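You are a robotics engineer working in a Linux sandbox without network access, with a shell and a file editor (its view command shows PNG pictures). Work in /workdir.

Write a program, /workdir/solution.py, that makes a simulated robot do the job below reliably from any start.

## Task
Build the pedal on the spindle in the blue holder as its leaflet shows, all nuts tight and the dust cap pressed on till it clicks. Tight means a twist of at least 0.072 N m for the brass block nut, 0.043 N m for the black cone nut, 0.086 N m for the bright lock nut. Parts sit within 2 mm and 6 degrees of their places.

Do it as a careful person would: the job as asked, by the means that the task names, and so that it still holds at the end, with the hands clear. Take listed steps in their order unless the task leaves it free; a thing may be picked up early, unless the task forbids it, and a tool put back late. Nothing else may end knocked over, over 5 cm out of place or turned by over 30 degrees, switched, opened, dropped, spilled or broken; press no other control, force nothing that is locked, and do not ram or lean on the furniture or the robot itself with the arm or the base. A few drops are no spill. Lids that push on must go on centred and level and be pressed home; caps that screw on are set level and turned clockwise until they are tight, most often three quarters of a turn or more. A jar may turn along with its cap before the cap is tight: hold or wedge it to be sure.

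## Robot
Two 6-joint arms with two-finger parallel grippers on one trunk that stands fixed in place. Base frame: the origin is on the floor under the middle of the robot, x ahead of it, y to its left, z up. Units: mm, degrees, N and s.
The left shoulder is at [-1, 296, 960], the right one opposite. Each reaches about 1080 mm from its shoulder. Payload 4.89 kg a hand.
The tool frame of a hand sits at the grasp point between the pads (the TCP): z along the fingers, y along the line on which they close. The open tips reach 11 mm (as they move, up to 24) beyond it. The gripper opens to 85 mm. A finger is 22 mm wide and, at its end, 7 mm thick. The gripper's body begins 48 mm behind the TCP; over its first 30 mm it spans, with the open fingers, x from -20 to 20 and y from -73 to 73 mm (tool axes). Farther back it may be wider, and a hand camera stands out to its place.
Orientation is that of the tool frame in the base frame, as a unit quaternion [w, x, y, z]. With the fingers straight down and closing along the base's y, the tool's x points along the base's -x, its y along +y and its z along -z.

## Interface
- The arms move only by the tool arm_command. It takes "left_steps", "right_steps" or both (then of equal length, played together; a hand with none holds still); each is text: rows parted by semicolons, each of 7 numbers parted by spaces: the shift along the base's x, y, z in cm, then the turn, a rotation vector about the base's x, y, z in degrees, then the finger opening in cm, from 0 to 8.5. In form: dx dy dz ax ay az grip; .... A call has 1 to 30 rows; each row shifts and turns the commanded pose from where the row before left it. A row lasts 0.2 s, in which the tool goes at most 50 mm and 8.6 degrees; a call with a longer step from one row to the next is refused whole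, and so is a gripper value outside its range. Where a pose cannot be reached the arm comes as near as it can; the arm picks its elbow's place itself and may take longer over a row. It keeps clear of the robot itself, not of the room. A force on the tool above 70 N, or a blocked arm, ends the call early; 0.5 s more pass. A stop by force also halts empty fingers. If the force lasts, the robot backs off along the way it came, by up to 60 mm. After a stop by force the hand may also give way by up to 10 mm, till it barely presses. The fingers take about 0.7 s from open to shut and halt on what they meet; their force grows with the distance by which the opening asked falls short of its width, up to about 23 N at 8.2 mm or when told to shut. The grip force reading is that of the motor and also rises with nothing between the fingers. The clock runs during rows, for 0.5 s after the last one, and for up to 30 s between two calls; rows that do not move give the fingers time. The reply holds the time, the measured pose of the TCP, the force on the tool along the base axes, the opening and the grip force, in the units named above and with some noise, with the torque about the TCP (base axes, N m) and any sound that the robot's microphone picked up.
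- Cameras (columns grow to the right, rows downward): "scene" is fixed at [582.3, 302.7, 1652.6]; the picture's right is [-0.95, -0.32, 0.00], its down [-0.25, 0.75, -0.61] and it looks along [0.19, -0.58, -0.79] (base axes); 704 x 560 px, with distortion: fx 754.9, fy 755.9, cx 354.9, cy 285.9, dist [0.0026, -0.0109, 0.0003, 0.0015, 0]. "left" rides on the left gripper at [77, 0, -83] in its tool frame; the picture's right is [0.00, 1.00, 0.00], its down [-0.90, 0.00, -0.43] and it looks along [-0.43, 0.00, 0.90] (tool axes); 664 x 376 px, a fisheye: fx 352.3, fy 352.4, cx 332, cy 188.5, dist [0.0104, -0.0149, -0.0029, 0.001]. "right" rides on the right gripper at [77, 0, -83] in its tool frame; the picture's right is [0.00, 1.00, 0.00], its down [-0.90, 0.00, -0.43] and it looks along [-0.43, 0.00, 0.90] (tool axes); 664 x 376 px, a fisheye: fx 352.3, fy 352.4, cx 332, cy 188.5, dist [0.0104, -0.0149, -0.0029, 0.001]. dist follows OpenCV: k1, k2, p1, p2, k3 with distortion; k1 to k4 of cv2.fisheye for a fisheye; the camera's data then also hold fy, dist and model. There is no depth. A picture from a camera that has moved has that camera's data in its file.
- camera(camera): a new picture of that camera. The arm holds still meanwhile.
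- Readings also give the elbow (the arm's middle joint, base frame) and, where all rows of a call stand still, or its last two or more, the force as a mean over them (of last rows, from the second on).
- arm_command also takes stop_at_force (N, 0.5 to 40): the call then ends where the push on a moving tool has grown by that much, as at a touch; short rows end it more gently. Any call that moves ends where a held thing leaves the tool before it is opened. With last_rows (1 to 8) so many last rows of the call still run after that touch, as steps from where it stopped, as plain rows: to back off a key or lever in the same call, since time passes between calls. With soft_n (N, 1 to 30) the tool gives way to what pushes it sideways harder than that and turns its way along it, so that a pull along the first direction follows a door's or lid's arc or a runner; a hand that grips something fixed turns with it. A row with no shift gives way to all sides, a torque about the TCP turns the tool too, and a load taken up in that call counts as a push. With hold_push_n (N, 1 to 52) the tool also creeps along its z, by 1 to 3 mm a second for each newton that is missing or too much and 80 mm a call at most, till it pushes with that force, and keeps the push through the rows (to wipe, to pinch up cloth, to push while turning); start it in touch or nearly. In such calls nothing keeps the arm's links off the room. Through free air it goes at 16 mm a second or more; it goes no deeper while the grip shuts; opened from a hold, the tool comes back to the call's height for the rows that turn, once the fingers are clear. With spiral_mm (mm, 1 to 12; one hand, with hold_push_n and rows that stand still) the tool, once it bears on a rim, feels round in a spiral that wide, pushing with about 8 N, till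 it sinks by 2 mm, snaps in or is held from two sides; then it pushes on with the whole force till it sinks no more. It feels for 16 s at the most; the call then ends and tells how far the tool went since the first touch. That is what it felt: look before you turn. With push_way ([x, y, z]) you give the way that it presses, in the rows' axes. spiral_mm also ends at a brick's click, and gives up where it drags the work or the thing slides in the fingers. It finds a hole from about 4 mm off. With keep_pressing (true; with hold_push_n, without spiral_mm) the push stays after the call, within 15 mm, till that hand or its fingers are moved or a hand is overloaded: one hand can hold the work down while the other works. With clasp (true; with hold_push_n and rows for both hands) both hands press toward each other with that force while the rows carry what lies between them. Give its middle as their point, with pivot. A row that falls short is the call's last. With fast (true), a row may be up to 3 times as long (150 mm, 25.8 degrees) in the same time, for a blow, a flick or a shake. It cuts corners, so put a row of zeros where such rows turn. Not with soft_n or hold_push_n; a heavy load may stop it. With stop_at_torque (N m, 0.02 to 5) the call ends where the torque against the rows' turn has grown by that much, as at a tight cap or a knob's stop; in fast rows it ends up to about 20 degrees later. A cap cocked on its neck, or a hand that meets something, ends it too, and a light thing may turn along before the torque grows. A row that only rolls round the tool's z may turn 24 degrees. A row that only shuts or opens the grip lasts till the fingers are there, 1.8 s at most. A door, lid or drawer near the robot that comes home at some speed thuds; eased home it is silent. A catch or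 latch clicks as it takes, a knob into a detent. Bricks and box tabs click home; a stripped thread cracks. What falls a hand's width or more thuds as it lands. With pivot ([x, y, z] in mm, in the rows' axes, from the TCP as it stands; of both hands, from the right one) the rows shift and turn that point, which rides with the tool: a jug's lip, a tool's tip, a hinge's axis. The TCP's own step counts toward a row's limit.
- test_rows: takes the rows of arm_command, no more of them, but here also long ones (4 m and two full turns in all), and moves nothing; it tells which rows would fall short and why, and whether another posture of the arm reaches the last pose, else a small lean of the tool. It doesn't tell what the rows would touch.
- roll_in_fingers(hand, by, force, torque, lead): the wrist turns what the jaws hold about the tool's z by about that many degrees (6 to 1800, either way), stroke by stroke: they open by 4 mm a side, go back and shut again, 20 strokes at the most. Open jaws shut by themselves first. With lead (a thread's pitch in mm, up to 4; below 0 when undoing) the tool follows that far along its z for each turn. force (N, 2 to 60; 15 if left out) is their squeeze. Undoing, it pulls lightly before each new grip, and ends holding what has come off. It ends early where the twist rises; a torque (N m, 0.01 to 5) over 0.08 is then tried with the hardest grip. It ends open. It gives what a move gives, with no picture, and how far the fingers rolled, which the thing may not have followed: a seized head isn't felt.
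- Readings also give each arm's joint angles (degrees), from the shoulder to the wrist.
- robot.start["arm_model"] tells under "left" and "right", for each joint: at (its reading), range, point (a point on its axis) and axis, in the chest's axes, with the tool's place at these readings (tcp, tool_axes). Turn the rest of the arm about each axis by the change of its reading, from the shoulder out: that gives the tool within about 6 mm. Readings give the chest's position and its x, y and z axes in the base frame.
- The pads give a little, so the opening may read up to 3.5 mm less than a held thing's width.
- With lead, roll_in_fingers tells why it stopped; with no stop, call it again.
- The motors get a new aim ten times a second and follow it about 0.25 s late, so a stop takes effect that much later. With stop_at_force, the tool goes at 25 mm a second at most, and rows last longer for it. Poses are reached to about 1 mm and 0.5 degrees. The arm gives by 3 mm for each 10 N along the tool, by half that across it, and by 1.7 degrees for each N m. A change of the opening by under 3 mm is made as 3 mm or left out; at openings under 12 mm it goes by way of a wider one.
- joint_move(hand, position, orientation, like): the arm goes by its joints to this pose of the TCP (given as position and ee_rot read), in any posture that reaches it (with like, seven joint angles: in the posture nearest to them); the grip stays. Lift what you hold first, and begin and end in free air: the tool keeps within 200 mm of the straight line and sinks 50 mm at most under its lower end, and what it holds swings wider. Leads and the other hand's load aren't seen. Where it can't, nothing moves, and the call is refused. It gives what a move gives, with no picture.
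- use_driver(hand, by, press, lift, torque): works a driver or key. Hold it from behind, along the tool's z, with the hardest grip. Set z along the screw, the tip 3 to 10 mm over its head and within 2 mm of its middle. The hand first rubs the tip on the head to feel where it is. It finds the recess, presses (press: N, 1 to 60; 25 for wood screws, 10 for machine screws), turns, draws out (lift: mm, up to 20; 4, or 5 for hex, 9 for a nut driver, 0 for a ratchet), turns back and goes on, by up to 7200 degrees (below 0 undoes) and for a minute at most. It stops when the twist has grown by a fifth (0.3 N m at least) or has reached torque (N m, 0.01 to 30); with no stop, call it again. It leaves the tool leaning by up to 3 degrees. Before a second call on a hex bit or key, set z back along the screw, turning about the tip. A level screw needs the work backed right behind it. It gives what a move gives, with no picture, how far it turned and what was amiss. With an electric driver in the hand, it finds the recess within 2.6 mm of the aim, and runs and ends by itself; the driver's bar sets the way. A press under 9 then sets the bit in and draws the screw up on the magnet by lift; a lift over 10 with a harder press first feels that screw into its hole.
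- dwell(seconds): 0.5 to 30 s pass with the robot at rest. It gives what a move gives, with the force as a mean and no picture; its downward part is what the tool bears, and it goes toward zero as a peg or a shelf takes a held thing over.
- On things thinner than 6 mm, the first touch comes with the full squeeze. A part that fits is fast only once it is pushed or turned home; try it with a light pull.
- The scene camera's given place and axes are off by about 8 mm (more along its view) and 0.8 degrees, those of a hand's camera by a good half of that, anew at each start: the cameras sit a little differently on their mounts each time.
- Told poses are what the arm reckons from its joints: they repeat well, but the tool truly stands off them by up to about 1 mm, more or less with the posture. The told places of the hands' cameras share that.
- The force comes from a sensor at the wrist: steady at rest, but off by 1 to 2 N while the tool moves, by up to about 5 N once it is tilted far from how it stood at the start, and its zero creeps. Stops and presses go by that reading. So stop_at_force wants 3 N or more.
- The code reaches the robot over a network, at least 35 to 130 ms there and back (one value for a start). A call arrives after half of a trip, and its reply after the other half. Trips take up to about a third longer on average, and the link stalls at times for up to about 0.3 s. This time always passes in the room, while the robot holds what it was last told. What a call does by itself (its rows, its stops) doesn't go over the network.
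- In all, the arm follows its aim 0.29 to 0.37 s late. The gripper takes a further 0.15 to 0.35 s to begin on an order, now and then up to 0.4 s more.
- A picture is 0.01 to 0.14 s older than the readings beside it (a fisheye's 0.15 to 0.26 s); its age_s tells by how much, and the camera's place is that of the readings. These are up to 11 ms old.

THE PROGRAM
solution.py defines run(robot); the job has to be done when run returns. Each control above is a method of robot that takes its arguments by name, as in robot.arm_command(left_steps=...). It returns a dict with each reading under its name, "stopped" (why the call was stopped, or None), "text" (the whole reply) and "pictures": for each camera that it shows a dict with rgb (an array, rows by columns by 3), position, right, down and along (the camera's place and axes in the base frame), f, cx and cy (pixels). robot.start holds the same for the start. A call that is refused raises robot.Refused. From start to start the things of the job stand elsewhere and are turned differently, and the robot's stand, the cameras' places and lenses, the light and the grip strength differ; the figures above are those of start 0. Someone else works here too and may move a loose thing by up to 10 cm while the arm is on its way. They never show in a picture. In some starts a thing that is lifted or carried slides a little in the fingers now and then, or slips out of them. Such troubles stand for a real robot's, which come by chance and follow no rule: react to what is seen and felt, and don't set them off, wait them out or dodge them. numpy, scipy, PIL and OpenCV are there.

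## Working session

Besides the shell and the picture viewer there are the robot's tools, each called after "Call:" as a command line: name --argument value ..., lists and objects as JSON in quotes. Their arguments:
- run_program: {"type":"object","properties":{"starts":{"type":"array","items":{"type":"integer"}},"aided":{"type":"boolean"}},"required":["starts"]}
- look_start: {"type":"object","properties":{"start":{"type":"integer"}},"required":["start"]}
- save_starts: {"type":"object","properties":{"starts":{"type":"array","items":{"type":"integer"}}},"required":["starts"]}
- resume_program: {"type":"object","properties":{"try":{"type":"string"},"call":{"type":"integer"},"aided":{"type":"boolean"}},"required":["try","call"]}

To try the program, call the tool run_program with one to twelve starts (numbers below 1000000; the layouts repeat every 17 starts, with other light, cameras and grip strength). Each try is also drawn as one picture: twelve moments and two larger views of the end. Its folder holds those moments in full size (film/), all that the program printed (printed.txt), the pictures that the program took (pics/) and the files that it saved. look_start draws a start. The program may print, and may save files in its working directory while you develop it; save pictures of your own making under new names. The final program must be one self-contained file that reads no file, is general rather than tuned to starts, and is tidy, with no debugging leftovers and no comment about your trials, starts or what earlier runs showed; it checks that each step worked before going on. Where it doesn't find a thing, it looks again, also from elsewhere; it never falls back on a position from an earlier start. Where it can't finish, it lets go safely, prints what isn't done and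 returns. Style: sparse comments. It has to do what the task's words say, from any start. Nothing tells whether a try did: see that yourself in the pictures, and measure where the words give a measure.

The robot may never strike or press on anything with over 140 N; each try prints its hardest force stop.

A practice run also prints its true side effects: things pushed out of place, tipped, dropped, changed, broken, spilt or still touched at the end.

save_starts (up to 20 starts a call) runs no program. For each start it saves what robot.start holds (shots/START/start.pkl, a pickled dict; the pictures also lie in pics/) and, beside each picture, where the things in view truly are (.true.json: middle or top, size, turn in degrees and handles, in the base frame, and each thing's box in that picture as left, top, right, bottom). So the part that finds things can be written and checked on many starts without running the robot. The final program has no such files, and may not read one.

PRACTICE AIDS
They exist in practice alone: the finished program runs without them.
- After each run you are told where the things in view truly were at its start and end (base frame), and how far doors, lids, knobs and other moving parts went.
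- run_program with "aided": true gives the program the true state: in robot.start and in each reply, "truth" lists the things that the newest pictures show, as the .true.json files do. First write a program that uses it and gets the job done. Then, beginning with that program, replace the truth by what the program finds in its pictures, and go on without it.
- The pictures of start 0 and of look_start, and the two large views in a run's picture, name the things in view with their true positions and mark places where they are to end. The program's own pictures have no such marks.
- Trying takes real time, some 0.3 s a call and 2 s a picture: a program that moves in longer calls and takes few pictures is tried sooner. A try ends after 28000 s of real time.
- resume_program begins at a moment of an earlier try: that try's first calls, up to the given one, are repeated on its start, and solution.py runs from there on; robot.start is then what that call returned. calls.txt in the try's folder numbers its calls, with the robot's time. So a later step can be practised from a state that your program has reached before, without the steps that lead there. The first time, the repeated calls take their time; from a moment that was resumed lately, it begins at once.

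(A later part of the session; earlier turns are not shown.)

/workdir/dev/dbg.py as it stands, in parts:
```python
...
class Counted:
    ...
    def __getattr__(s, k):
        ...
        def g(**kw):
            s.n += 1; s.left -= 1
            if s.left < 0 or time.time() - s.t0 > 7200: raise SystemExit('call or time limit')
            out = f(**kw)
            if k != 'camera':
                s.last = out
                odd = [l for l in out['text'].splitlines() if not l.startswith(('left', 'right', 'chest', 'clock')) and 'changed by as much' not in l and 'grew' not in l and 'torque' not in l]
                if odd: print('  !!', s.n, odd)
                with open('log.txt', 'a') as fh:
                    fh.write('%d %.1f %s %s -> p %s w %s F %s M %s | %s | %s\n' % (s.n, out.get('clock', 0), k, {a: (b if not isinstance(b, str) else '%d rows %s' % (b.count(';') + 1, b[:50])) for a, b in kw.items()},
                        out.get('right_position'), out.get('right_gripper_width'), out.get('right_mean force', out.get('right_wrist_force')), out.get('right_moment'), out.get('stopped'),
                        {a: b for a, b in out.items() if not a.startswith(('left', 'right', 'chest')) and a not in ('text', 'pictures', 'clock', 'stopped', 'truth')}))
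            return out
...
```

```bash
cd /workdir; sed -i "s/and 'torque' not in l\]/and 'torque' not in l and 'stops so far' not in l]/" dev/dbg.py; grep -v "stops so far: 1, the hardest at 70 N'\]$" runs/027_start19/printed.txt | grep -v '^\.$' | cut -c1-200 | head -230; grep -n "70 N" runs/027_start19/printed.txt | head -2
```

```text
  touch True 740.4 0.0 [-0.4 -0.7  1.1]
  missing tread block [([607.0, -279.0, 781.0], 0.54), ([724.0, -303.0, 781.0], 0.54), ([421.0, -140.0, 775.0], 0.19), ([889.0, 39.0, 774.0], 0.26), ([359.0, -565.0, 770.0], 0.19)]
  missing dust cap [([406.0, -135.0, 753.0], 0.67), ([809.0, -267.0, 757.0], 0.24), ([674.0, -266.0, 762.0], 0.3), ([395.0, -136.0, 749.0], 0.19)]
  missing frame [([794.0, -263.0, 791.0], 0.48), ([855.0, -395.0, 767.0], 0.26), ([843.0, -165.0, 758.0], 0.32), ([714.0, 12.0, 781.0], 0.25)]
CK survey call 77 96.1
== seal
  choose dust seal (0.9, (22, 2, 4, -35), 90, 32, array([0., 0., 1.]))
  pre dust seal [ 0.49 -1.18  0.  ] 0.63
  width 20.9 22 [ 0.54 -0.77 -0.19] [ 0.92 -0.53  1.74]
  inhand [ 0.72  0.04 -0.  ] [0. 0.] 0.76 [ 0.74  0.05 -1.52] [-2.9  0. ] 0.78
  rod [ 0.4  -0.57] 0.46
  lower 31.5 end 32.4 [0.4  0.39] [ 0.8 -0.6  2.3]
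  probe dust seal 0.4 [0.4 0.5 3.6]
  !! 105 ['stops so far: 1, the hardest at 70 N', 'stopped in row 1 (right hand): the force on the tool passed its limit at 70 N (the readings are from after the stop); the commanded pose is now the m
CK seal call 107 172.2
== cage
  choose ball cage (1.2, (16.4, 1.8, 4, -35), 90, 26.4, array([0., 0., 1.]))
  pre ball cage [ 0.37 -0.61  0.  ] 0.72
  width 16.5 16.4 [-0.08  0.16 -0.22] [ 1.21 -0.45  1.72]
  inhand [0.44 0.27 0.  ] [0. 0.] 0.61 [0.4  0.24 0.92] [-4.2 -0. ] 0.64
  rod [ 0.36 -0.43] 0.54
  lower 35.8 end 37.2 [0.26 0.51] [ 0.2 -0.3  4.2]
  probe ball cage 0.9 [0.6 0.2 2.2]
CK cage call 137 232.5
== cup
  choose lower cup (1.4, (22, 0.9, 4, -35), 90, 32, array([0., 0., 1.]))
  pre lower cup [ 0.   -0.49  0.  ] 0.41
  width 21.2 22 [ 0.22 -0.11  0.41] [1.46 0.39 1.4 ]
  inhand [0.36 0.04 0.  ] [0. 0.] 0.53 [ 0.64 -0.04  2.84] [0.9 0. ] 0.57
  rod [-0.31 -0.25] 0.48
  lower 35.7 end 37.3 [0.38 0.02] [0.8 0.4 1.9]
  probe lower cup 0.2 [0.8 0.  2.1]
CK cup call 167 294.4
== frame
  inspect frame [ 793.87 -262.58  790.15] [-0.19  0.44 -0.64] tilt 0.0 [0.49] 0.49
  choose frame (1.1, (57.6, 70, 9, 0), 84, 67.6, array([0., 0., 1.]))
  pre frame [ 0.06 -0.08  0.  ] 0.6
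  width 57.1 57.6 [ 0.08 -0.44  0.27] [-0.3  -0.23  0.56]
  inhand [ 0.41 -0.05  0.  ] [-0.2  0. ] 0.53 [ 0.13 -0.05  0.58] [-0.2  0. ] 0.53
  rod [0.82 0.41] 0.7
  lower 33.4 end 33.6 [0.18 0.01] [-0.2 -0.2  1.2]
  seat frame [ 0.55 -0.64 -1.04] 1.1 0.45
CK frame call 204 356.5
== barrel
  choose barrel (0.5, (16, 72, 14, -15), 93, 26, array([0., 0., 1.]))
  pre barrel [-0.97 -1.09  0.  ] 0.4
  width 15.7 16 [-0.24  0.43 -0.06] [0.01 0.05 1.19]
  inhand [ 0.85 -0.26  0.  ] [-0.5  0. ] 0.62 [ 0.55 -0.27  0.8 ] [-0.8  0. ] 0.63
  rod [ 0.32 -0.26] 0.68
  lower 39.4 end 39.6 [ 0.07 -0.07] [-0.2 -0.7  4.2]
  seat barrel [-0.78 -0.2  -1.  ] 0.0 0.54
CK barrel call 234 408.0
== block1
  inspect tread block [ 723.75 -302.82  781.11] [-0.1   0.12  0.  ] tilt 0.0 [0.37] 0.36
  choose tread block (8.7, (24.6, 66, 6, -45), 68, 30.6, array([0., 0., 1.]))
  pre tread block [0.22 0.21 0.  ] 0.45
  width 24.1 24.6 [-0.33 -0.45  0.72] [ 1.   -0.19  2.47]
  inhand [-0.18 -0.05  0.  ] [-0.2  0. ] 0.48 [-0.08 -0.07  1.54] [ 0.1 -0. ] 0.49
  rod [0. 0.] 0.0
  lower 38.4 end 40.6 [ 0.14 -0.03] [0.9 0.1 3.2]
  seat tread block [ 0.15 -0.33  0.27] 0.4 0.54
CK block1 call 271 503.7
== block2
  inspect tread block [ 606.99 -278.76  781.16] [0.03 0.45 0.  ] tilt 0.0 [0.5] 0.49
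  choose tread block (5.4, (24.6, 66, 12, 30), 89, 30.6, array([0., 0., 1.]))
  pre tread block [-0.11 -0.39  0.  ] 0.58
  width 24.4 24.6 [-0.16  0.25  0.46] [-1.24 -0.56  0.01]
  inhand [ 2.02 -0.22 -0.  ] [0.2 0. ] 0.63 [ 2.88 -0.22 -0.63] [1.1 0. ] 0.64
  rod [ 1.07 -0.11] 0.78
  lower 132.3 end 38.6 [-0.3   0.33] [-1.4  0.1  0.2]
   found 1 [0.8 0. ] -3.7
  lower 66.3 end 38.6 [ 0.4  -0.17] [-1.7  0.2 -1.8]
   found 0 [0. 0.] -3.9
  lower 38.5 end 38.6 [0.2  0.13] [-1.3  0.2  0.4]
  seat tread block [ 0.38 -0.96  0.09] 1.7 0.51
CK block2 call 314 576.0
== plate
  choose end plate (0.0, (27.8, 1.3, 4.2, -30), 93, 37.8, array([0., 0., 1.]))
  pre end plate [-2.32  0.35  0.  ] 0.88
  width 28.1 27.8 [-0.18  0.52  0.09] [ 0.93 -0.37  1.67]
  inhand [0.52 0.   0.  ] [ 0.8 -0.6] 0.72 [0.5  0.01 0.45] [ 1.2 -0.6] 0.72
  rod [ 0.25 -0.85] 0.73
  lower 120.5 end 120.5 [-0.13  0.45] [ 0.5 -0.2  1.8]
  seat end plate [-0.17  0.02  0.38] 0.0 0.62
CK plate call 343 621.0
== nut1
  choose brass nut (-0.5, (11, 4.0, 6.0, -35), 93, 21, array([0., 0., 1.]))
  pre brass nut [-1.51 -0.6   0.  ] 0.52
  width 10.7 11 [ 0.48  0.33 -0.24] [ 0.61 -0.32  1.66]
  inhand [ 1.34 -0.06  0.  ] [0. 0.] 0.53 [ 1.36 -0.06  0.14] [-1.9  0. ] 0.6
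  rod [-1.17 -0.65] 0.76
  rim 0.1
  lower 129.0 end 129.2 [-0.01  0.18] [ 0.6 -0.5  2.5]
   nut [-0.02 -0.96  0.  ] 2.7 0.71
  stroke 0 z 128.3 dz -1.3 320 False 10.7 [-1.  -0.2  1. ] 0.02
   nut [-0.13  0.19  0.  ] 2.9 0.67
  stroke 1 z 127.5 dz -0.7 303 False 10.7 [-0.4 -0.4  0.4] 0.01
  stroke 2 z 126.6 dz -0.7 300 False 10.7 [-0.7 -0.2  0.6] 0.02
   nut [ 0.04  0.06 -0.  ] 0.9 0.65
  stroke 3 z 125.8 dz -1.3 301 False 11.3 [-0.9 -0.4  0.5] 0.01
  stroke 4 z 125.0 dz -0.8 301 False 10.7 [-0.7 -0.5  3.5] 0.02
  stroke 5 z 124.1 dz -0.7 300 False 10.7 [ 0.1 -0.8  3.2] 0.02
   nut [-0.3   0.05  0.  ] 2.3 0.67
  stroke 6 z 123.3 dz -1.2 303 False 10.7 [-0.8  0.3  6.8] 0.03
  stroke 7 z 123.2 dz -0.3 150 True 11.3 [-0.3  0.   1.2] -0.03
   nut [ 1.42 -0.52  0.01] 2.1 0.68
  twist [0.09 0.21 0.19] 0.0 11.3 11.6
  stroke 8 z 123.2 dz -0.1 10 True 11.6 [-0.6 -0.3  0.7] 0.19
CK nut1 call 439 801.7
== nut2
  choose brass nut (-0.5, (11, 4.0, 6.0, -35), 93, 21, array([0., 0., 1.]))
  pre brass nut [-1.05 -0.94  0.  ] 0.56
  width 10.7 11 [-0.31 -0.52  0.26] [ 0.38 -0.52  2.08]
  inhand [ 1.08 -0.34 -0.  ] [0. 0.] 0.59 [ 1.28  0.2  -4.05] [-4.7 -0. ] 0.51
  rod [-0.29 -0.48] 0.15
  rim 1.3
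  lower 132.6 end 129.2 [0.79 0.23] [ 1.1 -0.2  2.5]
Trying again: the brass nut did not go down its rod
  inhand [ 0.06 -0.01  0.  ] [0. 0.] 0.61 [ 0.12  0.8  -2.13] [-3.2  0. ] 0.49
  rod [-0.14  0.44] 0.12
  lower 132.4 end 129.2 [-0.7  0.2] [ 0.7 -1.2  2.7]
Trying again: the brass nut did not go down its rod
  inhand [ 0.02  0.08 -0.  ] [0. 0.] 0.65 [ 0.1   0.19 -4.77] [-1.5  0. ] 0.7
  set True [ 0.41 -0.1  -0.07]
  inspect brass nut [ 484.52 -264.65  744.4 ] [-0.25  0.32  0.  ] tilt 0.0 [0.64] 0.62
  choose brass nut (1.9, (11, 5.5, 4.8, -35), 61, 21, array([0., 0., 1.]))
  pre brass nut [ 0.24 -0.19  0.  ] 0.61
  width 11.3 11 [-0.93 -0.24  0.16] [ 0.36 -0.68  1.8 ]
  inhand [ 0.33 -0.26 -0.  ] [0. 0.] 0.54 [ 0.5   0.13 -0.88] [-3.4 -0. ] 0.53
  rod [0.23 0.5 ] 0.15
  lower 133.8 end 129.2 [ 0.3  -0.08] [ 1.  -0.8  2.1]
   found 17 [2.4 0. ] -4.2
  lower 129.7 end 129.2 [0.8  0.32] [ 0.2 -1.1  0.5]
   nut [-0.68 -0.18 -0.  ] -8.5 0.57
  stroke 0 z 128.5 dz -0.7 244 False 11.3 [0.6 1.9 3.2] 0.02
   nut [-0.95 -0.57  0.  ] 0.2 0.72
  stroke 1 z 127.7 dz -1.4 300 False 10.7 [-0.9 -0.9  3.3] 0.02
  stroke 2 z 126.9 dz -0.8 300 False 10.7 [0.2 0.2 1.1] 0.01
   nut [-0.17  0.35 -0.  ] -1.1 0.7
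  stroke 3 z 126.0 dz -0.9 299 False 10.7 [-0.4 -1.1  0.3] 0.0
  stroke 4 z 125.2 dz -1.0 300 False 10.7 [-0.7 -0.9  3. ] 0.0
  stroke 5 z 124.4 dz -1.2 299 False 10.7 [-0.6  0.7  2.6] 0.02
   nut [ 0.22 -0.11  0.  ] -0.1 0.71
  stroke 6 z 123.5 dz -1.2 299 False 10.7 [0.3 1.3 3.2] 0.01
  stroke 7 z 123.2 dz -0.5 115 True 10.7 [-0.3 -0.4  0.3] -0.02
   nut [ 0.19 -0.21 -0.  ] 0.8 0.71
  twist [0.05 0.13 0.14 0.16 0.16] 0.03 10.7 11.6
  stroke 8 z 123.2 dz -0.2 17 True 11.6 [-0.6 -0.6  0.2] 0.19
CK nut2 call 730 1250.8
== cup2
  choose upper cup (1.0, (22, 10.1, 4, -35), 90, 32, array([0., 0., 1.]))
  pre upper cup [-0.28 -0.62  0.  ] 0.37
  width 21.2 22 [0.07 0.32 0.41] [ 1.3  -0.99  1.58]
  inhand [ 1.09 -0.07  0.  ] [0. 0.] 0.3 [0.55 0.09 4.61] [-2.6  0. ] 0.35
  rod [0.23 0.12] 0.73
  lower 116.8 end 117.8 [ 0.07 -0.2 ] [ 0.9 -1.2  4. ]
  probe upper cup -0.2 [ 0.9 -0.8  2.7]
CK cup2 call 759 1299.5
== cage2
  choose ball cage (2.1, (16.4, 1.8, 4, -35), 105, 26.4, array([0., 0., 1.]))
  pre ball cage [0.24 0.48 0.  ] 0.72
  width 15.1 16.4 [-0.41  0.72  0.08] [ 1.12 -0.87  1.73]
  inhand [ 0.1   0.03 -0.  ] [0. 0.] 0.62 [ 0.13  0.04 -0.7 ] [-1.5  0. ] 0.61
  rod [0.18 0.33] 0.69
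  lower 127.7 end 129.4 [0.02 0.1 ] [ 0.9 -1.   1.8]
  probe ball cage -0.5 [ 1.  -0.9  3.1]
CK cage2 call 788 1347.9
== cone
  choose cone nut (-0.5, (13, 5.0, 6.0, -35), 90, 23, array([0., 0., 1.]))
  pre cone nut [0.26 1.11 0.  ] 0.51
  width 12.8 13 [-0.51  0.12  0.36] [ 0.9  -0.86  1.65]
  inhand [-0.2  -0.33  0.  ] [0. 0.] 0.65 [ 0.2  -0.12 -6.33] [-1.6  0. ] 0.6
  rod [0.02 0.22] 0.79
  lower 133.1 end 132.2 [0.54 0.26] [ 1.3 -0.7  2.3]
   nut [-0.29 -0.49  0.03] -1.1 0.6
  stroke 0 z 131.4 dz -1.1 313 False 13.3 [-0.1  0.3  3.2] 0.02
   nut [-0.16 -0.16 -0.12] 1.8 0.63
  stroke 1 z 130.4 dz -0.9 302 False 12.8 [-0.5 -0.8  3.1] 0.01
  stroke 2 z 129.6 dz -0.8 300 False 12.8 [1.7 0.4 2.3] 0.02
   nut [ 0.01  0.01 -0.42] 0.5 0.62
  stroke 3 z 128.3 dz -0.6 301 False 12.8 [ 0.2 -0.3  3.2] 0.02
  stroke 4 z 127.5 dz -0.8 300 False 12.8 [0.6 2.9 3.9] 0.01
  stroke 5 z 126.8 dz -0.6 240 False 12.8 [-1.  -0.4  3.4] 0.03
   nut [-0.01  0.    0.17] -1.0 0.6
  stroke 6 z 126.3 dz -0.7 240 False 13.3 [2.7 0.4 3. ] 0.01
  stroke 7 z 126.2 dz -0.5 157 True 12.8 [-0.5 -0.8  1.5] -0.06
   nut [-0.08 -0.01  0.31] 1.4 0.51
  twist [0.07 0.07 0.05 0.22] 0.007 12.8 13.3
  stroke 8 z 126.5 dz -0.1 13 True 13.3 [3.4 1.2 0.5] 0.23
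CK cone call 885 1527.1
== washer
  choose washer (0.0, (15.8, 1, 4, -35), 90, 25.8, array([0., 0., 1.]))
  pre washer [0.25 0.57 0.  ] 0.9
  width 15.1 15.8 [ 0.48  0.29 -0.13] [ 1.02 -0.55  2.25]
  inhand [ 0.09 -0.36  0.  ] [0. 0.] 0.62 [ 0.83  0.03 -5.94] [ 0.6 -0. ] 0.65
  rod [ 0.27 -0.01] 0.88
  lower 135.6 end 135.2 [-0.07  0.26] [ 0.8 -0.7  2.7]
  probe washer -0.1 [ 0.6 -0.9  2.4]
CK washer call 914 1573.4
== lock
  choose lock nut (-0.5, (12, 3.0, 5.4, -35), 90, 22, array([0., 0., 1.]))
  pre lock nut [0.42 0.22 0.  ] 0.62
  width 11.9 12 [-0.27  0.55 -0.34] [ 1.   -0.61  1.59]
  inhand [ 0.72  0.07 -0.  ] [0. 0.] 0.5 [0.51 0.13 3.44] [ 0.7 -0. ] 0.54
  rod [0.22 0.17] 0.76
  rim 0.2
  lower 143.0 end 143.1 [0.15 0.03] [ 0.2 -0.1  2.3]
   nut [-0.09 -0.16 -0.12] -0.1 0.68
  stroke 0 z 142.1 dz -0.9 314 False 11.9 [-0.8 -0.4  3.5] 0.03
   nut [ 0.05  0.05 -0.27] -1.3 0.6
  stroke 1 z 141.0 dz -0.8 298 False 11.9 [0.3 0.1 0.8] 0.01
  stroke 2 z 140.2 dz -0.9 300 False 11.9 [ 0.  -0.5  2.9] 0.03
   nut [0.03 0.03 0.25] 0.2 0.64
  stroke 3 z 139.6 dz -0.8 300 False 11.9 [-0.6 -0.8  3. ] 0.02
  stroke 4 z 138.8 dz -0.6 300 False 11.9 [0.8 3.1 0.3] 0.02
  stroke 5 z 137.9 dz -0.9 300 False 11.9 [-0.7  0.1  2.6] 0.02
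   nut [-0.05 -0.05  0.03] 0.9 0.6
  stroke 6 z 137.1 dz -0.8 294 True 11.9 [-0.4 -0.7  1.2] -0.06
   nut [0.05 0.06 0.42] 1.4 0.55
  twist [0.09 0.08 0.1  0.12 0.09 0.12 0.12] 0.02 11.9 11.9
  stroke 7 z 137.5 dz -0.1 24 True 11.9 [-0.5 -0.9  0.9] 0.14
   nut [-0.26 -0.15 -0.3 ] 3.7 0.47
  twist [0.15 0.16 0.15 0.15 0.16 0.17 0.15] 0.013 11.9 12.8
  stroke 8 z 137.1 dz -0.1 24 True 12.8 [2.3 1.6 0.8] 0.16
   nut [ 0.09  0.23 -0.08] 5.2 0.55
  twist [0.18 0.15 0.17 0.17 0.19] 0.027 11.9 12.5
  stroke 9 z 137.0 dz 0.0 17 True 12.5 [-0.9 -0.6  1. ] 0.22
CK lock call 1043 1778.5
== cap
  inspect dust cap [ 406.06 -135.26  752.55] [-0.15  0.08 -0.04] tilt 0.0 [0.67, 0.4] 0.66
14:  !! 105 ['stops so far: 1, the hardest at 70 N', 'stopped in row 1 (right hand): the force on the tool passed its limit at 70 N (the readings are from after the stop); the commanded pose is now the measured one']
15:  !! 106 ['stops so far: 1, the hardest at 70 N']
```

View /workdir/runs/027_start17/film.png

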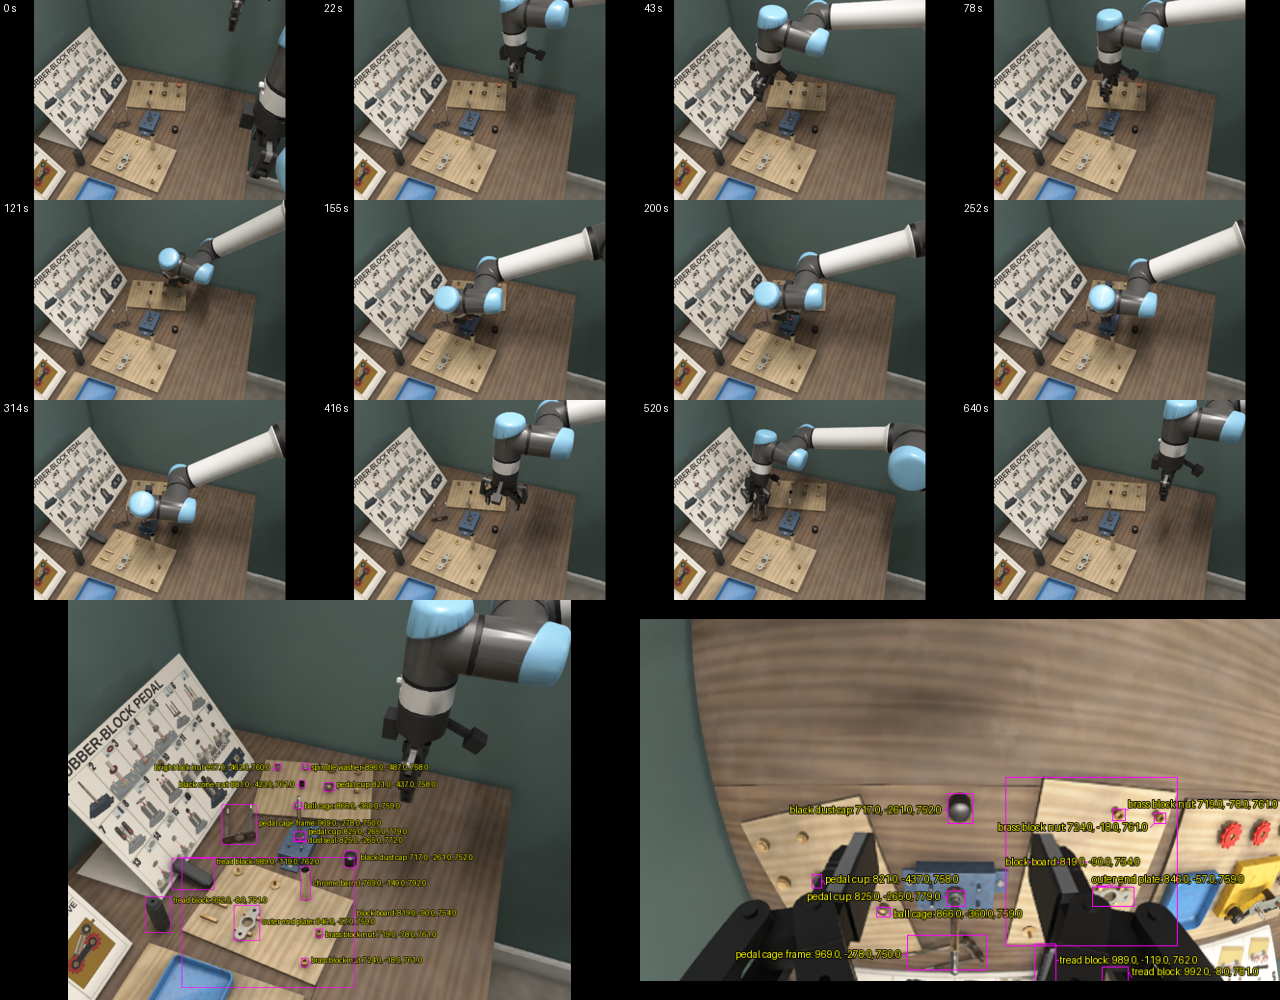

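```bash
cd /workdir; sed -n '/^22[5-9] /p;/^23[0-8] /p' runs/027_start17/log.txt | cut -c1-260; echo; sed -n '/^9[5-9] /p;/^10[0-7] /p' runs/027_start19/log.txt | cut -c1-260; grep -n "rod\|==" runs/027_start17/printed.txt | head -20; grep -v '^\.$' runs/027_start17/printed.txt | head -40 | cut -c1-200
```

```text
225 339.0 arm_command {'right_steps': '1 rows 0.0000 0.0000 0.0000 0.0000 0.0000 0.0000 6.7600'} -> p [943.3, -221.0, 848.8] w 67.2 F [-0.46, 0.71, 0.17] M [-0.11, -0.06, -0.02] | None | {}
226 344.8 arm_command {'right_steps': '25 rows 0.0000 0.0000 1.3149 0.0000 -0.0000 0.0000 6.7600;'} -> p [931.1, -219.0, 865.0] w 67.2 F [-0.1, 0.3, 0.0] M [-0.05, -0.04, 0.0] | None | {}
227 345.7 arm_command {'right_steps': '1 rows 0.0000 0.0000 0.0000 0.0000 0.0000 0.0000 6.7600'} -> p [931.0, -219.0, 865.0] w 67.2 F [0.02, 0.33, -0.13] M [-0.04, -0.02, -0.01] | None | {}
229 348.4 arm_command {'right_steps': '8 rows 0.0073 -0.0049 -0.4459 -0.0192 -0.0063 0.1540 6.76', 'stop_at_force': 6} -> p [931.4, -218.9, 828.8] w 67.2 F [0.2, 0.6, -0.1] M [-0.09, 0.03, 0.01] | None | {}
230 350.1 arm_command {'right_steps': '5 rows 0.0037 -0.0098 -0.1194 0.0821 0.0092 0.0618 6.7600', 'stop_at_force': 6} -> p [931.8, -219.2, 822.8] w 67.2 F [-0.1, 0.0, -0.7] M [0.0, -0.01, 0.0] | None | {}
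231 351.2 arm_command {'right_steps': '2 rows -0.0108 -0.0096 -0.1236 -0.0489 0.1544 -0.0244 6.7', 'stop_at_force': 6} -> p [931.8, -219.2, 820.6] w 67.2 F [0.0, 0.1, 0.1] M [-0.03, -0.02, 0.01] | None | {}
232 352.6 arm_command {'right_steps': '1 rows 0.0000 0.0000 0.0000 0.0000 0.0000 0.0000 4.8600'} -> p [931.8, -219.1, 820.7] w 57.6 F [0.01, 0.32, 0.18] M [-0.04, -0.02, 0.02] | None | {}
233 353.7 arm_command {'right_steps': '2 rows 0.0000 0.0000 0.0000 0.0000 0.0000 0.0000 4.8600; '} -> p [931.8, -219.1, 820.7] w 57.6 F [0.22, 0.36, 0.52] M [-0.04, -0.03, 0.01] | None | {}
234 355.2 arm_command {'right_steps': '4 rows 0.0000 0.0000 0.2500 0.0000 0.0000 0.0000 4.8600; ', 'stop_at_force': 20} -> p [931.9, -219.2, 830.4] w 57.6 F [0.0, 0.5, -1.1] M [-0.07, -0.02, 0.0] | None | {}
235 357.2 arm_command {'right_steps': '5 rows 0.0000 0.0000 1.0000 0.0000 0.0000 0.0000 4.8600; '} -> p [931.6, -219.4, 880.8] w 48.4 F [0.0, 0.2, -0.4] M [-0.04, 0.0, 0.0] | stopped in row 5 (right hand): the held thing left the tool; the commanded pose is no
236 358.3 arm_command {'right_steps': '2 rows 0.0000 0.0000 0.0000 0.0000 0.0000 0.0000 4.8600; '} -> p [931.6, -219.4, 880.7] w 48.4 F [0.0, 0.12, -0.46] M [-0.03, -0.03, 0.0] | None | {}
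237 360.4 arm_command {'right_steps': '6 rows 0.0000 0.0000 0.4417 0.0000 0.0000 0.0000 4.8600; ', 'stop_at_force': 15} -> p [931.8, -219.3, 906.8] w 48.4 F [0.3, 0.2, -1.0] M [-0.05, 0.05, 0.0] | None | {}
238 361.9 arm_command {'right_steps': '1 rows 0.0000 0.0000 0.0000 0.0000 0.0000 0.0000 8.5000'} -> p [931.8, -219.3, 906.8] w 85.2 F [0.42, 0.23, -0.81] M [-0.03, 0.02, -0.01] | None | {}

95 155.5 arm_command {'right_steps': '30 rows -0.0702 0.0007 -0.1201 -0.0191 -0.0246 0.1584 1.30', 'stop_at_force': 3.5} -> p [675.8, -260.6, 809.8] w 20.9 F [1.0, 0.2, 1.9] M [0.11, 0.09, -0.07] | None | {}
96 158.2 arm_command {'right_steps': '9 rows 0.0000 0.0000 -0.4000 0.0000 0.0000 0.0000 1.3000;', 'stop_at_force': 3.5} -> p [676.3, -260.6, 795.5] w 20.9 F [0.8, -0.6, 2.3] M [0.16, 0.05, -0.04] | stopped in row 9 (right hand): the force on the tool changed b
97 159.2 arm_command {'right_steps': '1 rows 0.0000 0.0000 0.0000 0.0000 0.0000 0.0000 1.3000'} -> p [676.3, -260.6, 795.5] w 20.9 F [0.82, -0.48, 1.96] M [0.18, 0.05, -0.03] | None | {}
99 161.4 arm_command {'right_steps': '1 rows 0.0000 0.0000 0.0000 0.0000 0.0000 0.0000 2.9000'} -> p [676.3, -260.6, 795.5] w 29.3 F [0.76, -0.41, 1.86] M [0.18, 0.08, -0.04] | None | {}
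100 162.6 arm_command {'right_steps': '2 rows 0.0000 0.0000 0.5500 0.0000 0.0000 0.0000 2.9000; '} -> p [675.9, -260.6, 806.9] w 29.3 F [0.5, -0.4, 0.5] M [0.09, 0.06, -0.05] | None | {}
101 163.6 arm_command {'right_steps': '1 rows 0.0084 0.0032 0.0000 0.2791 -0.1056 -0.0001 2.9000'} -> p [675.9, -260.6, 807.1] w 29.3 F [0.7, -0.2, 0.7] M [0.08, 0.07, -0.06] | None | {}
102 165.0 arm_command {'right_steps': '1 rows 0.0000 0.0000 0.0000 0.0000 0.0000 0.0000 1.5500'} -> p [675.9, -260.6, 807.2] w 15.1 F [0.6, -0.25, 0.76] M [0.08, 0.05, -0.05] | None | {}
103 166.0 arm_command {'right_steps': '1 rows 0.0084 0.0032 0.0000 -0.1619 -0.3053 0.0017 1.5500', 'stop_at_force': 3} -> p [675.8, -260.6, 807.2] w 15.1 F [1.1, 0.0, 1.2] M [0.1, 0.09, -0.08] | None | {}
104 168.3 arm_command {'right_steps': '10 rows 0.0018 0.0003 -0.1157 0.0107 0.0357 0.0042 1.5500;', 'stop_at_force': 3} -> p [676.3, -260.4, 800.0] w 15.1 F [0.4, 0.5, 3.6] M [0.1, 0.08, -0.05] | stopped in row 9 (right hand): the force on the tool changed by 
105 169.1 arm_command {'right_steps': '1 rows 0.0000 0.0000 0.6000 0.0000 0.0000 0.0000 1.5500'} -> p [676.8, -260.6, 800.5] w 15.1 F [1.0, 0.7, 1.2] M [0.01, 0.06, -0.03] | stopped in row 1 (right hand): the force on the tool passed its limit at 70 N (the rea
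106 170.5 arm_command {'right_steps': '1 rows 0.0000 0.0000 0.0000 0.0000 0.0000 0.0000 2.9000'} -> p [676.4, -260.5, 800.0] w 29.3 F [0.98, 0.06, 1.27] M [0.05, 0.06, -0.02] | None | {'stops so far': '1, the hardest at 70 N'}
107 172.2 arm_command {'right_steps': '4 rows 0.1458 0.5545 0.8193 0.0000 0.0000 0.0000 2.9000; '} -> p [682.6, -238.3, 832.7] w 29.3 F [1.0, 0.5, 1.5] M [0.07, 0.07, -0.07] | None | {'stops so far': '1, the hardest at 70 N'}
6:== seal
11:  rod [-0.35  0.1 ] 0.81
15:== cage
20:  rod [0.07 0.26] 0.87
24:== cup
29:  rod [-0.31  0.17] 0.87
40:== frame
  touch True 740.6 -0.5 [0.  0.6 1. ]
  missing tread block [([992.0, -8.0, 781.0], 0.6), ([990.0, -119.0, 761.0], 0.63), ([1000.0, -125.0, 785.0], 0.34), ([948.0, -122.0, 773.0], 0.25), ([1016.0, 1.0, 768.0], 0.26)]
  missing dust cap [([717.0, -261.0, 752.0], 0.69), ([945.0, -214.0, 746.0], 0.32), ([826.0, -267.0, 756.0], 0.25), ([1010.0, -1.0, 770.0], 0.26)]
  missing frame [([932.0, -220.0, 790.0], 0.55), ([932.0, -220.0, 790.0], 0.55), ([871.0, 30.0, 770.0], 0.36), ([1015.0, 21.0, 785.0], 0.19)]
CK survey call 77 92.7
== seal
  choose dust seal (0.8, (22, 2, 4, -35), 88, 32, array([0., 0., 1.]))
  pre dust seal [-0.41 -0.76  0.  ] 0.62
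  width 22.0 22 [-0.73  0.58  0.11] [-0.71 -1.23 -0.67]
  inhand [ 0.46  0.13 -0.  ] [0. 0.] 0.77 [ 0.51  0.07 -2.02] [-0.7  0. ] 0.8
  rod [-0.35  0.1 ] 0.81
  lower 31.1 end 32.4 [ 0.05 -0.29] [-1.3 -2.3  1.5]
  probe dust seal 0.4 [-0.5 -2.1 -0.3]
CK seal call 107 162.5
== cage
  choose ball cage (1.0, (16.4, 1.8, 4, -35), 88, 26.4, array([0., 0., 1.]))
  pre ball cage [-0.22 -0.45  0.  ] 0.73
  width 15.6 16.4 [-0.13 -0.16 -0.12] [-0.47 -1.87 -0.94]
  inhand [ 1.45  0.06 -0.  ] [0. 0.] 0.77 [1.48 0.04 0.02] [-1.9  0. ] 0.81
  rod [0.07 0.26] 0.87
  lower 36.0 end 37.2 [-0.2  -0.35] [-0.3 -1.9  1.4]
  probe ball cage -0.1 [-0.8 -1.7 -0.6]
CK cage call 137 215.2
== cup
  choose lower cup (1.0, (22, 0.9, 4, -35), 88, 32, array([0., 0., 1.]))
  pre lower cup [-0.54 -0.31  0.  ] 0.46
  width 22.4 22 [-0.69  0.49  0.11] [-0.48 -1.78 -0.73]
  inhand [-0.06 -0.24 -0.  ] [0. 0.] 0.4 [ 0.03 -0.03  4.44] [-0.5 -0. ] 0.55
  rod [-0.31  0.17] 0.87
  lower 42.3 end 37.3 [ 0.15 -0.6 ] [-1.2 -2.1 -0.9]
   found 0 [0. 0.] -3.5
  lower 38.8 end 37.3 [ 0.35 -0.5 ] [-0.5 -1.6 -0.1]
   found 3 [-0.4   0.69] -2.6
  lower 39.5 end 37.3 [-0.05 -0.1 ] [-0.6 -2.3  0.8]
   found 10 [-0.49  1.52] -3.2
  lower 46.2 end 37.3 [-0.06 -0.62] [ 0.2 -4.4 -1.6]
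   found 6 [ 0.4  -0.69] -4.0
  probe lower cup 0.4 [-0.8 -2.  -0.2]
CK cup call 217 325.8
== frame
```

```bash
cd /workdir; awk '$1>=152 && $1<=217' runs/027_start17/log.txt | sed "s/arm_command {'right_steps': //; s/'stop_at_force'/saf/; s/stopped in row/ST/; s/(right hand): the force on the tool changed by//" | cut -c1-230
```

```text
152 243.5 '1 rows 0.7453 -2.6396 -0.3898 -0.2682 -0.2592 0.1624 1.30'} -> p [823.9, -258.9, 914.1] w 22.0 F [-0.6, -2.0, -0.6] M [0.18, -0.07, 0.08] | None | {}
153 244.4 '1 rows -0.0747 0.0404 -0.2898 -0.2682 -0.2592 0.1624 1.30', saf: 3.5} -> p [822.5, -257.9, 911.0] w 22.0 F [-0.3, -1.8, -1.3] M [0.11, -0.05, 0.05] | None | {}
154 245.6 '2 rows 0.0653 -0.0596 -0.3979 0.0854 0.3886 -0.3675 1.300', saf: 3.5} -> p [824.0, -258.4, 907.1] w 22.0 F [-0.2, -1.8, -0.8] M [0.16, -0.01, 0.03] | None | {}
155 252.3 '30 rows -0.0847 -0.0096 -0.1182 0.2121 -0.1709 0.2481 1.30', saf: 3.5} -> p [823.2, -259.2, 821.2] w 22.0 F [-0.8, -2.1, -0.5] M [0.2, -0.1, 0.09] | None | {}
156 254.6 '11 rows 0.0000 0.0000 -0.4000 0.0000 0.0000 0.0000 1.3000;', saf: 3.5} -> p [823.3, -259.1, 800.5] w 22.0 F [-1.2, -2.1, -0.9] M [0.2, -0.12, 0.1] | ST 9  as much as was asked; the commanded pose now lies on the row's l
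157 255.5 '1 rows -0.0147 0.0604 0.2767 -0.2478 -0.2251 -0.2792 1.30'} -> p [822.9, -258.0, 803.7] w 22.0 F [-0.6, -2.4, -1.2] M [0.17, -0.08, 0.07] | None | {}
158 257.4 '6 rows 0.0253 -0.0496 -0.1179 0.0863 0.3824 0.1404 1.3000', saf: 3.5} -> p [823.5, -258.9, 796.9] w 22.0 F [-0.5, -2.0, 0.2] M [0.16, -0.04, 0.06] | None | {}
159 258.6 '3 rows -0.0347 0.0404 -0.1177 0.2197 -0.0391 0.1127 1.300', saf: 3.5} -> p [823.5, -259.0, 797.0] w 22.0 F [-0.5, -1.6, -0.1] M [0.13, -0.08, 0.07] | ST 3  as much as was asked; the commanded pose now lies on the row's 
160 260.2 '1 rows -0.0347 0.0504 0.2776 -0.1806 -0.1450 0.2078 1.300'} -> p [822.9, -257.8, 799.7] w 21.6 F [-0.2, -2.3, -1.2] M [0.17, -0.03, 0.06] | None | {}
161 261.6 '5 rows 0.0253 -0.0696 -0.1226 -0.2089 -0.1172 -0.2136 1.3', saf: 3.5} -> p [822.9, -257.9, 798.2] w 21.6 F [-0.6, -1.7, -0.9] M [0.14, -0.05, 0.06] | ST 4  as much as was asked; the commanded pose now lies on the row's 
162 262.5 '1 rows 0.1053 -0.0596 0.2814 0.1460 -0.0704 -0.2210 1.300'} -> p [823.0, -258.0, 799.8] w 21.6 F [-5.3, 1.9, -2.9] M [0.23, -0.04, 0.06] | None | {}
163 263.8 '5 rows 0.0953 -0.0496 -0.1214 -0.1141 -0.0583 0.1865 1.30', saf: 3.5} -> p [823.0, -257.9, 799.6] w 21.6 F [-5.1, -0.3, -1.1] M [0.17, -0.04, 0.04] | ST 3  as much as was asked; the commanded pose now lies on the row's 
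164 264.8 '1 rows 0.0553 0.0097 0.2793 -0.0274 -0.1247 0.2141 1.3000'} -> p [822.9, -257.9, 800.3] w 21.6 F [-7.7, 1.6, -4.5] M [0.12, 0.04, 0.0] | None | {}
165 265.9 '4 rows 0.0653 0.0097 -0.1191 0.0392 0.1491 -0.2976 1.3000', saf: 3.5} -> p [823.0, -257.9, 800.6] w 21.6 F [-0.5, -1.2, -1.0] M [0.15, -0.02, 0.03] | ST 3  as much as was asked; the commanded pose now lies on the row's 
166 266.8 '1 rows -0.0247 0.0097 0.2804 0.0317 0.0172 -0.1620 1.3000'} -> p [823.1, -258.0, 803.2] w 21.6 F [-0.3, -2.1, -0.9] M [0.16, -0.05, 0.04] | None | {}
167 268.7 '6 rows -0.0347 0.0197 -0.1194 0.0594 -0.0040 -0.2487 1.30', saf: 3.5} -> p [822.8, -258.0, 798.0] w 21.6 F [-0.7, -3.0, 1.9] M [0.21, -0.07, 0.07] | None | {}
168 270.0 '4 rows -0.0047 0.0197 -0.1196 0.0326 0.0108 0.3460 1.3000', saf: 3.5} -> p [822.7, -257.9, 797.7] w 21.6 F [-0.6, -2.3, 0.8] M [0.18, -0.08, 0.1] | ST 4  as much as was asked; the commanded pose now lies on the row's li
169 270.9 '1 rows 0.0053 0.0097 0.2806 0.0594 -0.0040 -0.2487 1.3000'} -> p [822.9, -257.7, 800.8] w 21.6 F [-1.1, -2.3, -1.1] M [0.18, -0.14, 0.12] | None | {}
170 272.6 '6 rows -0.0147 -0.0103 -0.1194 0.0594 -0.0040 -0.2487 1.3', saf: 3.5} -> p [823.0, -257.8, 797.8] w 21.6 F [0.1, -2.5, -0.1] M [0.17, -0.04, 0.06] | ST 6  as much as was asked; the commanded pose now lies on the row's l
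171 273.6 '1 rows 0.0553 -0.0003 0.2757 -0.3613 -0.1439 0.2879 1.300'} -> p [822.8, -257.7, 800.7] w 21.6 F [-0.2, -2.0, -1.7] M [0.06, -0.05, 0.04] | None | {}
172 274.5 '6 rows 0.0753 -0.0103 -0.1196 0.0326 0.0108 0.3460 1.3000', saf: 3.5} -> p [822.8, -257.7, 800.7] w 21.6 F [-0.8, -2.1, -1.2] M [0.13, -0.04, 0.04] | ST 2  as much as was asked; the commanded pose now lies on the row's 
173 275.5 '1 rows 0.0353 0.0590 0.2804 0.0317 0.0172 -0.1620 1.3000'} -> p [823.0, -257.9, 802.4] w 21.6 F [-6.4, -3.9, -3.5] M [0.08, -0.05, 0.03] | None | {}
174 276.6 '5 rows 0.0153 0.0790 -0.1188 0.1661 -0.2235 -0.1722 1.300', saf: 3.5} -> p [822.9, -257.8, 802.3] w 21.6 F [-4.5, -3.2, -1.1] M [0.1, -0.05, 0.04] | ST 3  as much as was asked; the commanded pose now lies on the row's l
175 277.6 '1 rows -0.0547 0.0690 0.2807 0.0529 0.0449 -0.0957 1.3000'} -> p [823.0, -257.3, 803.9] w 21.6 F [-5.0, -6.5, -3.2] M [0.02, -0.04, 0.02] | None | {}
176 278.8 '5 rows -0.0647 0.0190 -0.1187 0.1054 0.0485 0.1716 1.3000', saf: 3.5} -> p [822.4, -257.1, 803.1] w 21.6 F [-3.6, -4.6, -1.7] M [0.04, -0.07, 0.04] | ST 4  as much as was asked; the commanded pose now lies on the row's 
177 279.8 '1 rows -0.0447 -0.0703 0.2815 0.0852 0.2015 0.1227 1.3000'} -> p [822.7, -257.1, 805.5] w 21.6 F [-3.1, -4.7, -2.7] M [0.04, -0.13, 0.08] | None | {}
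178 281.0 '3 rows -0.0747 -0.0703 -0.4036 -0.2753 -0.2038 -0.1925 1.', saf: 3.5} -> p [822.3, -257.1, 802.8] w 21.6 F [-0.4, -2.1, -1.3] M [0.1, -0.05, 0.03] | ST 3  as much as was asked; the commanded pose now lies on the row's l
179 281.9 '1 rows 0.0053 -0.1396 0.3115 -0.2745 -0.0231 -0.1750 1.30'} -> p [822.7, -257.8, 806.3] w 21.6 F [-1.5, -1.1, -1.4] M [0.1, -0.13, 0.11] | None | {}
180 283.0 '4 rows -0.0347 -0.0696 -0.3979 0.1855 0.0309 0.3522 1.300', saf: 3.5} -> p [822.3, -257.9, 805.7] w 21.6 F [-0.3, -1.5, -1.2] M [0.13, -0.06, 0.03] | ST 2  as much as was asked; the commanded pose now lies on the row's 
181 283.9 '1 rows 0.0853 -0.0596 0.2823 0.1718 0.1350 0.1504 1.3000'} -> p [822.3, -257.7, 807.3] w 21.6 F [-2.3, 3.2, -3.7] M [0.19, -0.08, 0.08] | None | {}
182 285.0 '2 rows 0.0853 -0.0796 -0.4009 -0.1075 0.0800 -0.4572 1.30', saf: 3.5} -> p [822.6, -257.9, 807.2] w 21.6 F [-1.6, 1.6, -2.6] M [0.18, -0.08, 0.06] | ST 2  as much as was asked; the commanded pose now lies on the row's l
183 285.9 '1 rows 0.1753 0.0097 0.2750 -0.4552 -0.0221 -0.0948 1.300'} -> p [823.1, -257.8, 808.5] w 21.6 F [-7.8, 4.7, -4.6] M [0.16, -0.02, 0.05] | None | {}
184 287.0 '2 rows 0.1253 -0.0003 -0.4015 0.0054 -0.5625 0.4472 1.300', saf: 3.5} -> p [823.1, -257.7, 808.5] w 21.6 F [-1.8, -0.5, -0.6] M [0.07, -0.14, 0.09] | ST 2  as much as was asked; the commanded pose now lies on the row's 
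185 288.1 '1 rows 0.0948 0.0838 0.2803 0.0933 -0.2613 0.0021 1.3000'} -> p [823.2, -257.8, 810.4] w 21.6 F [-4.7, -3.0, -1.4] M [0.12, -0.12, 0.08] | None | {}
186 289.1 '2 rows 0.0848 0.0938 -0.4002 0.0858 -0.3930 0.1375 1.3000', saf: 3.5} -> p [823.1, -257.6, 810.0] w 21.6 F [-5.8, -2.0, -0.9] M [0.07, -0.08, 0.04] | ST 2  as much as was asked; the commanded pose now lies on the row's 
187 290.1 '1 rows 0.0148 0.1319 0.2786 -0.1618 0.1159 0.2241 1.3000'} -> p [822.9, -256.7, 810.9] w 21.2 F [-8.7, -7.3, -3.9] M [0.08, -0.03, 0.02] | None | {}
188 291.2 '2 rows 0.0348 0.0419 -0.4007 -0.0210 -0.1736 0.0610 1.300', saf: 3.5} -> p [822.9, -256.7, 810.9] w 21.2 F [-1.2, -2.3, -1.6] M [0.12, -0.12, 0.09] | ST 2  as much as was asked; the commanded pose now lies on the row's 
189 292.1 '1 rows -0.0641 0.0419 0.2793 -0.0210 -0.1736 0.0610 1.300'} -> p [822.7, -256.6, 813.4] w 21.2 F [-0.4, -4.6, -2.7] M [0.07, -0.1, 0.08] | None | {}
190 293.6 '2 rows -0.0441 0.0319 -0.3990 0.1320 -0.1533 0.0674 1.300', saf: 3.5} -> p [822.5, -256.8, 807.7] w 21.2 F [-0.9, -2.7, -0.9] M [0.18, -0.09, 0.09] | ST 2  as much as was asked; the commanded pose now lies on the row's 
191 294.8 '10 rows -0.0241 0.0519 -0.3995 0.0731 -0.1082 -0.0468 1.30', saf: 3.5} -> p [822.2, -256.9, 804.4] w 21.2 F [0.2, -4.4, -1.6] M [0.09, -0.07, 0.06] | ST 3  as much as was asked; the commanded pose now lies on the row's 
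192 295.7 '1 rows 0.0059 0.0619 0.2813 0.0061 0.4000 -0.0403 1.3000'} -> p [822.5, -256.9, 806.7] w 21.2 F [1.8, -6.4, -3.7] M [0.04, -0.17, 0.09] | None | {}
193 296.9 '3 rows -0.0241 0.0619 -0.4025 -0.1741 -0.1938 0.0546 1.30', saf: 3.5} -> p [822.5, -256.5, 806.0] w 21.2 F [1.2, -4.3, -2.5] M [0.06, -0.06, 0.05] | ST 3  as much as was asked; the commanded pose now lies on the row's l
194 297.8 '1 rows 0.0559 0.0219 0.2815 0.1331 0.0273 0.0851 1.3000'} -> p [822.5, -256.4, 807.2] w 21.2 F [-0.7, -7.4, -3.6] M [0.03, -0.08, 0.04] | None | {}
195 298.9 '2 rows 0.0559 0.0119 -0.3987 0.1533 -0.1258 0.1340 1.3000', saf: 3.5} -> p [822.7, -256.4, 806.3] w 21.2 F [-2.6, -6.1, -2.3] M [0.06, -0.1, 0.06] | ST 2  as much as was asked; the commanded pose now lies on the row's l
196 299.8 '1 rows -0.0041 0.0812 0.2822 0.2261 -0.0880 -0.0403 1.300'} -> p [822.7, -256.5, 807.8] w 21.2 F [-3.6, -10.0, -4.2] M [-0.04, -0.05, 0.04] | None | {}
197 300.8 '2 rows -0.0041 0.0912 -0.4017 -0.1352 -0.0859 0.1199 1.30', saf: 3.5} -> p [822.6, -256.4, 807.6] w 21.2 F [-1.7, -2.7, -1.2] M [0.08, -0.12, 0.09] | ST 2  as much as was asked; the commanded pose now lies on the row's 
198 301.8 '1 rows -0.0741 0.0812 0.2808 0.0465 0.0938 0.0574 1.3000'} -> p [822.5, -256.6, 810.4] w 21.2 F [-0.8, -4.2, -2.4] M [0.0, -0.12, 0.07] | None | {}
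199 302.9 '2 rows -0.0641 0.1012 -0.3992 0.0465 0.0938 0.0574 1.3000', saf: 3.5} -> p [822.2, -256.3, 809.4] w 21.2 F [0.4, -5.1, -2.3] M [0.1, -0.15, 0.09] | ST 2  as much as was asked; the commanded pose now lies on the row's li
200 303.8 '1 rows -0.0741 0.0019 0.2808 0.0465 0.0938 0.0574 1.3000'} -> p [821.9, -257.0, 812.6] w 21.2 F [3.5, -5.6, -2.9] M [0.02, -0.14, 0.07] | None | {}
201 304.9 '2 rows -0.0441 0.0719 -0.4022 -0.2420 0.1335 0.0435 1.300', saf: 3.5} -> p [822.1, -256.7, 812.6] w 21.2 F [0.0, -2.5, -1.8] M [0.08, -0.08, 0.05] | ST 2  as much as was asked; the commanded pose now lies on the row's l
202 305.8 '1 rows -0.0241 -0.0274 0.2815 0.1331 0.0273 0.0851 1.3000'} -> p [822.3, -256.4, 815.6] w 21.2 F [-0.9, -1.7, -1.6] M [0.05, -0.13, 0.11] | None | {}
203 307.2 '2 rows -0.0441 -0.0574 -0.3985 0.1331 0.0273 0.0851 1.300', saf: 3.5} -> p [822.1, -256.8, 810.2] w 21.2 F [0.3, -1.4, -1.4] M [0.08, -0.09, 0.07] | ST 2  as much as was asked; the commanded pose now lies on the row's l
204 308.1 '1 rows 0.0559 -0.0174 0.5215 0.1331 0.0273 0.0851 1.3000'} -> p [822.2, -257.1, 815.6] w 21.2 F [-0.2, 1.3, -2.1] M [0.09, -0.07, 0.06] | None | {}
205 309.3 '2 rows 0.0459 0.0126 -0.4051 -0.4416 -0.1263 0.1072 1.300', saf: 3.5} -> p [822.4, -257.4, 808.6] w 21.2 F [-0.6, -2.2, -1.0] M [0.17, -0.08, 0.09] | None | {}
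206 311.0 '8 rows 0.0259 0.0426 -0.4002 -0.0208 0.0136 -0.4294 1.300', saf: 3.5} -> p [822.9, -257.2, 800.5] w 21.2 F [-0.9, -1.9, -1.0] M [0.15, -0.12, 0.1] | ST 6  as much as was asked; the commanded pose now lies on the row's l
207 311.9 '1 rows 0.0000 0.0000 0.0000 0.0000 0.0000 0.0000 1.3000'} -> p [823.0, -257.2, 800.7] w 21.2 F [-0.84, -1.93, -1.04] M [0.13, -0.13, 0.09] | None | {}
209 314.0 '1 rows 0.0000 0.0000 0.0000 0.0000 0.0000 0.0000 2.9000'} -> p [823.0, -257.2, 800.8] w 29.2 F [-0.81, -1.95, -1.01] M [0.14, -0.1, 0.08] | None | {}
210 315.3 '3 rows 0.0000 0.0000 0.6000 0.0000 0.0000 0.0000 2.9000; '} -> p [822.8, -257.0, 818.6] w 29.2 F [-0.7, -1.8, -1.3] M [0.09, -0.09, 0.07] | None | {}
211 316.3 '1 rows 0.1182 -0.3409 0.0000 0.4476 0.2004 -0.1075 2.9000'} -> p [824.4, -261.1, 818.8] w 29.2 F [-0.2, -1.5, -1.1] M [0.06, -0.04, 0.02] | None | {}
212 317.8 '1 rows 0.0000 0.0000 0.0000 0.0000 0.0000 0.0000 1.5500'} -> p [824.1, -260.5, 818.8] w 15.2 F [-0.2, -1.77, -1.19] M [0.13, -0.02, 0.01] | None | {}
213 318.7 '1 rows -0.0118 0.0091 -0.1470 -0.0407 -0.0191 -0.0581 1.5', saf: 3} -> p [824.1, -260.3, 817.1] w 15.2 F [-1.0, -2.0, -1.0] M [0.14, -0.13, 0.11] | None | {}
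214 322.0 '14 rows -0.0008 -0.0008 -0.1126 -0.0029 -0.0014 -0.0042 1.', saf: 3} -> p [824.0, -260.3, 805.7] w 15.6 F [-0.8, -2.0, -0.2] M [0.12, -0.06, 0.06] | ST 14  as much as was asked; the commanded pose now lies on the row's 
215 322.9 '1 rows 0.0000 0.0000 0.6000 0.0000 0.0000 0.0000 1.5500'} -> p [824.1, -260.3, 811.9] w 15.2 F [-0.6, -1.6, -1.1] M [0.09, -0.08, 0.06] | None | {}
216 324.3 '1 rows 0.0000 0.0000 0.0000 0.0000 0.0000 0.0000 2.9000'} -> p [824.1, -260.3, 811.9] w 29.2 F [-0.59, -1.58, -1.15] M [0.09, -0.1, 0.06] | None | {}
217 325.8 '4 rows -0.1473 0.5537 0.8196 0.0000 0.0000 0.0000 2.9000;'} -> p [818.2, -238.2, 844.2] w 29.2 F [-0.4, -1.8, -1.2] M [0.12, -0.07, 0.05] | None | {}
```

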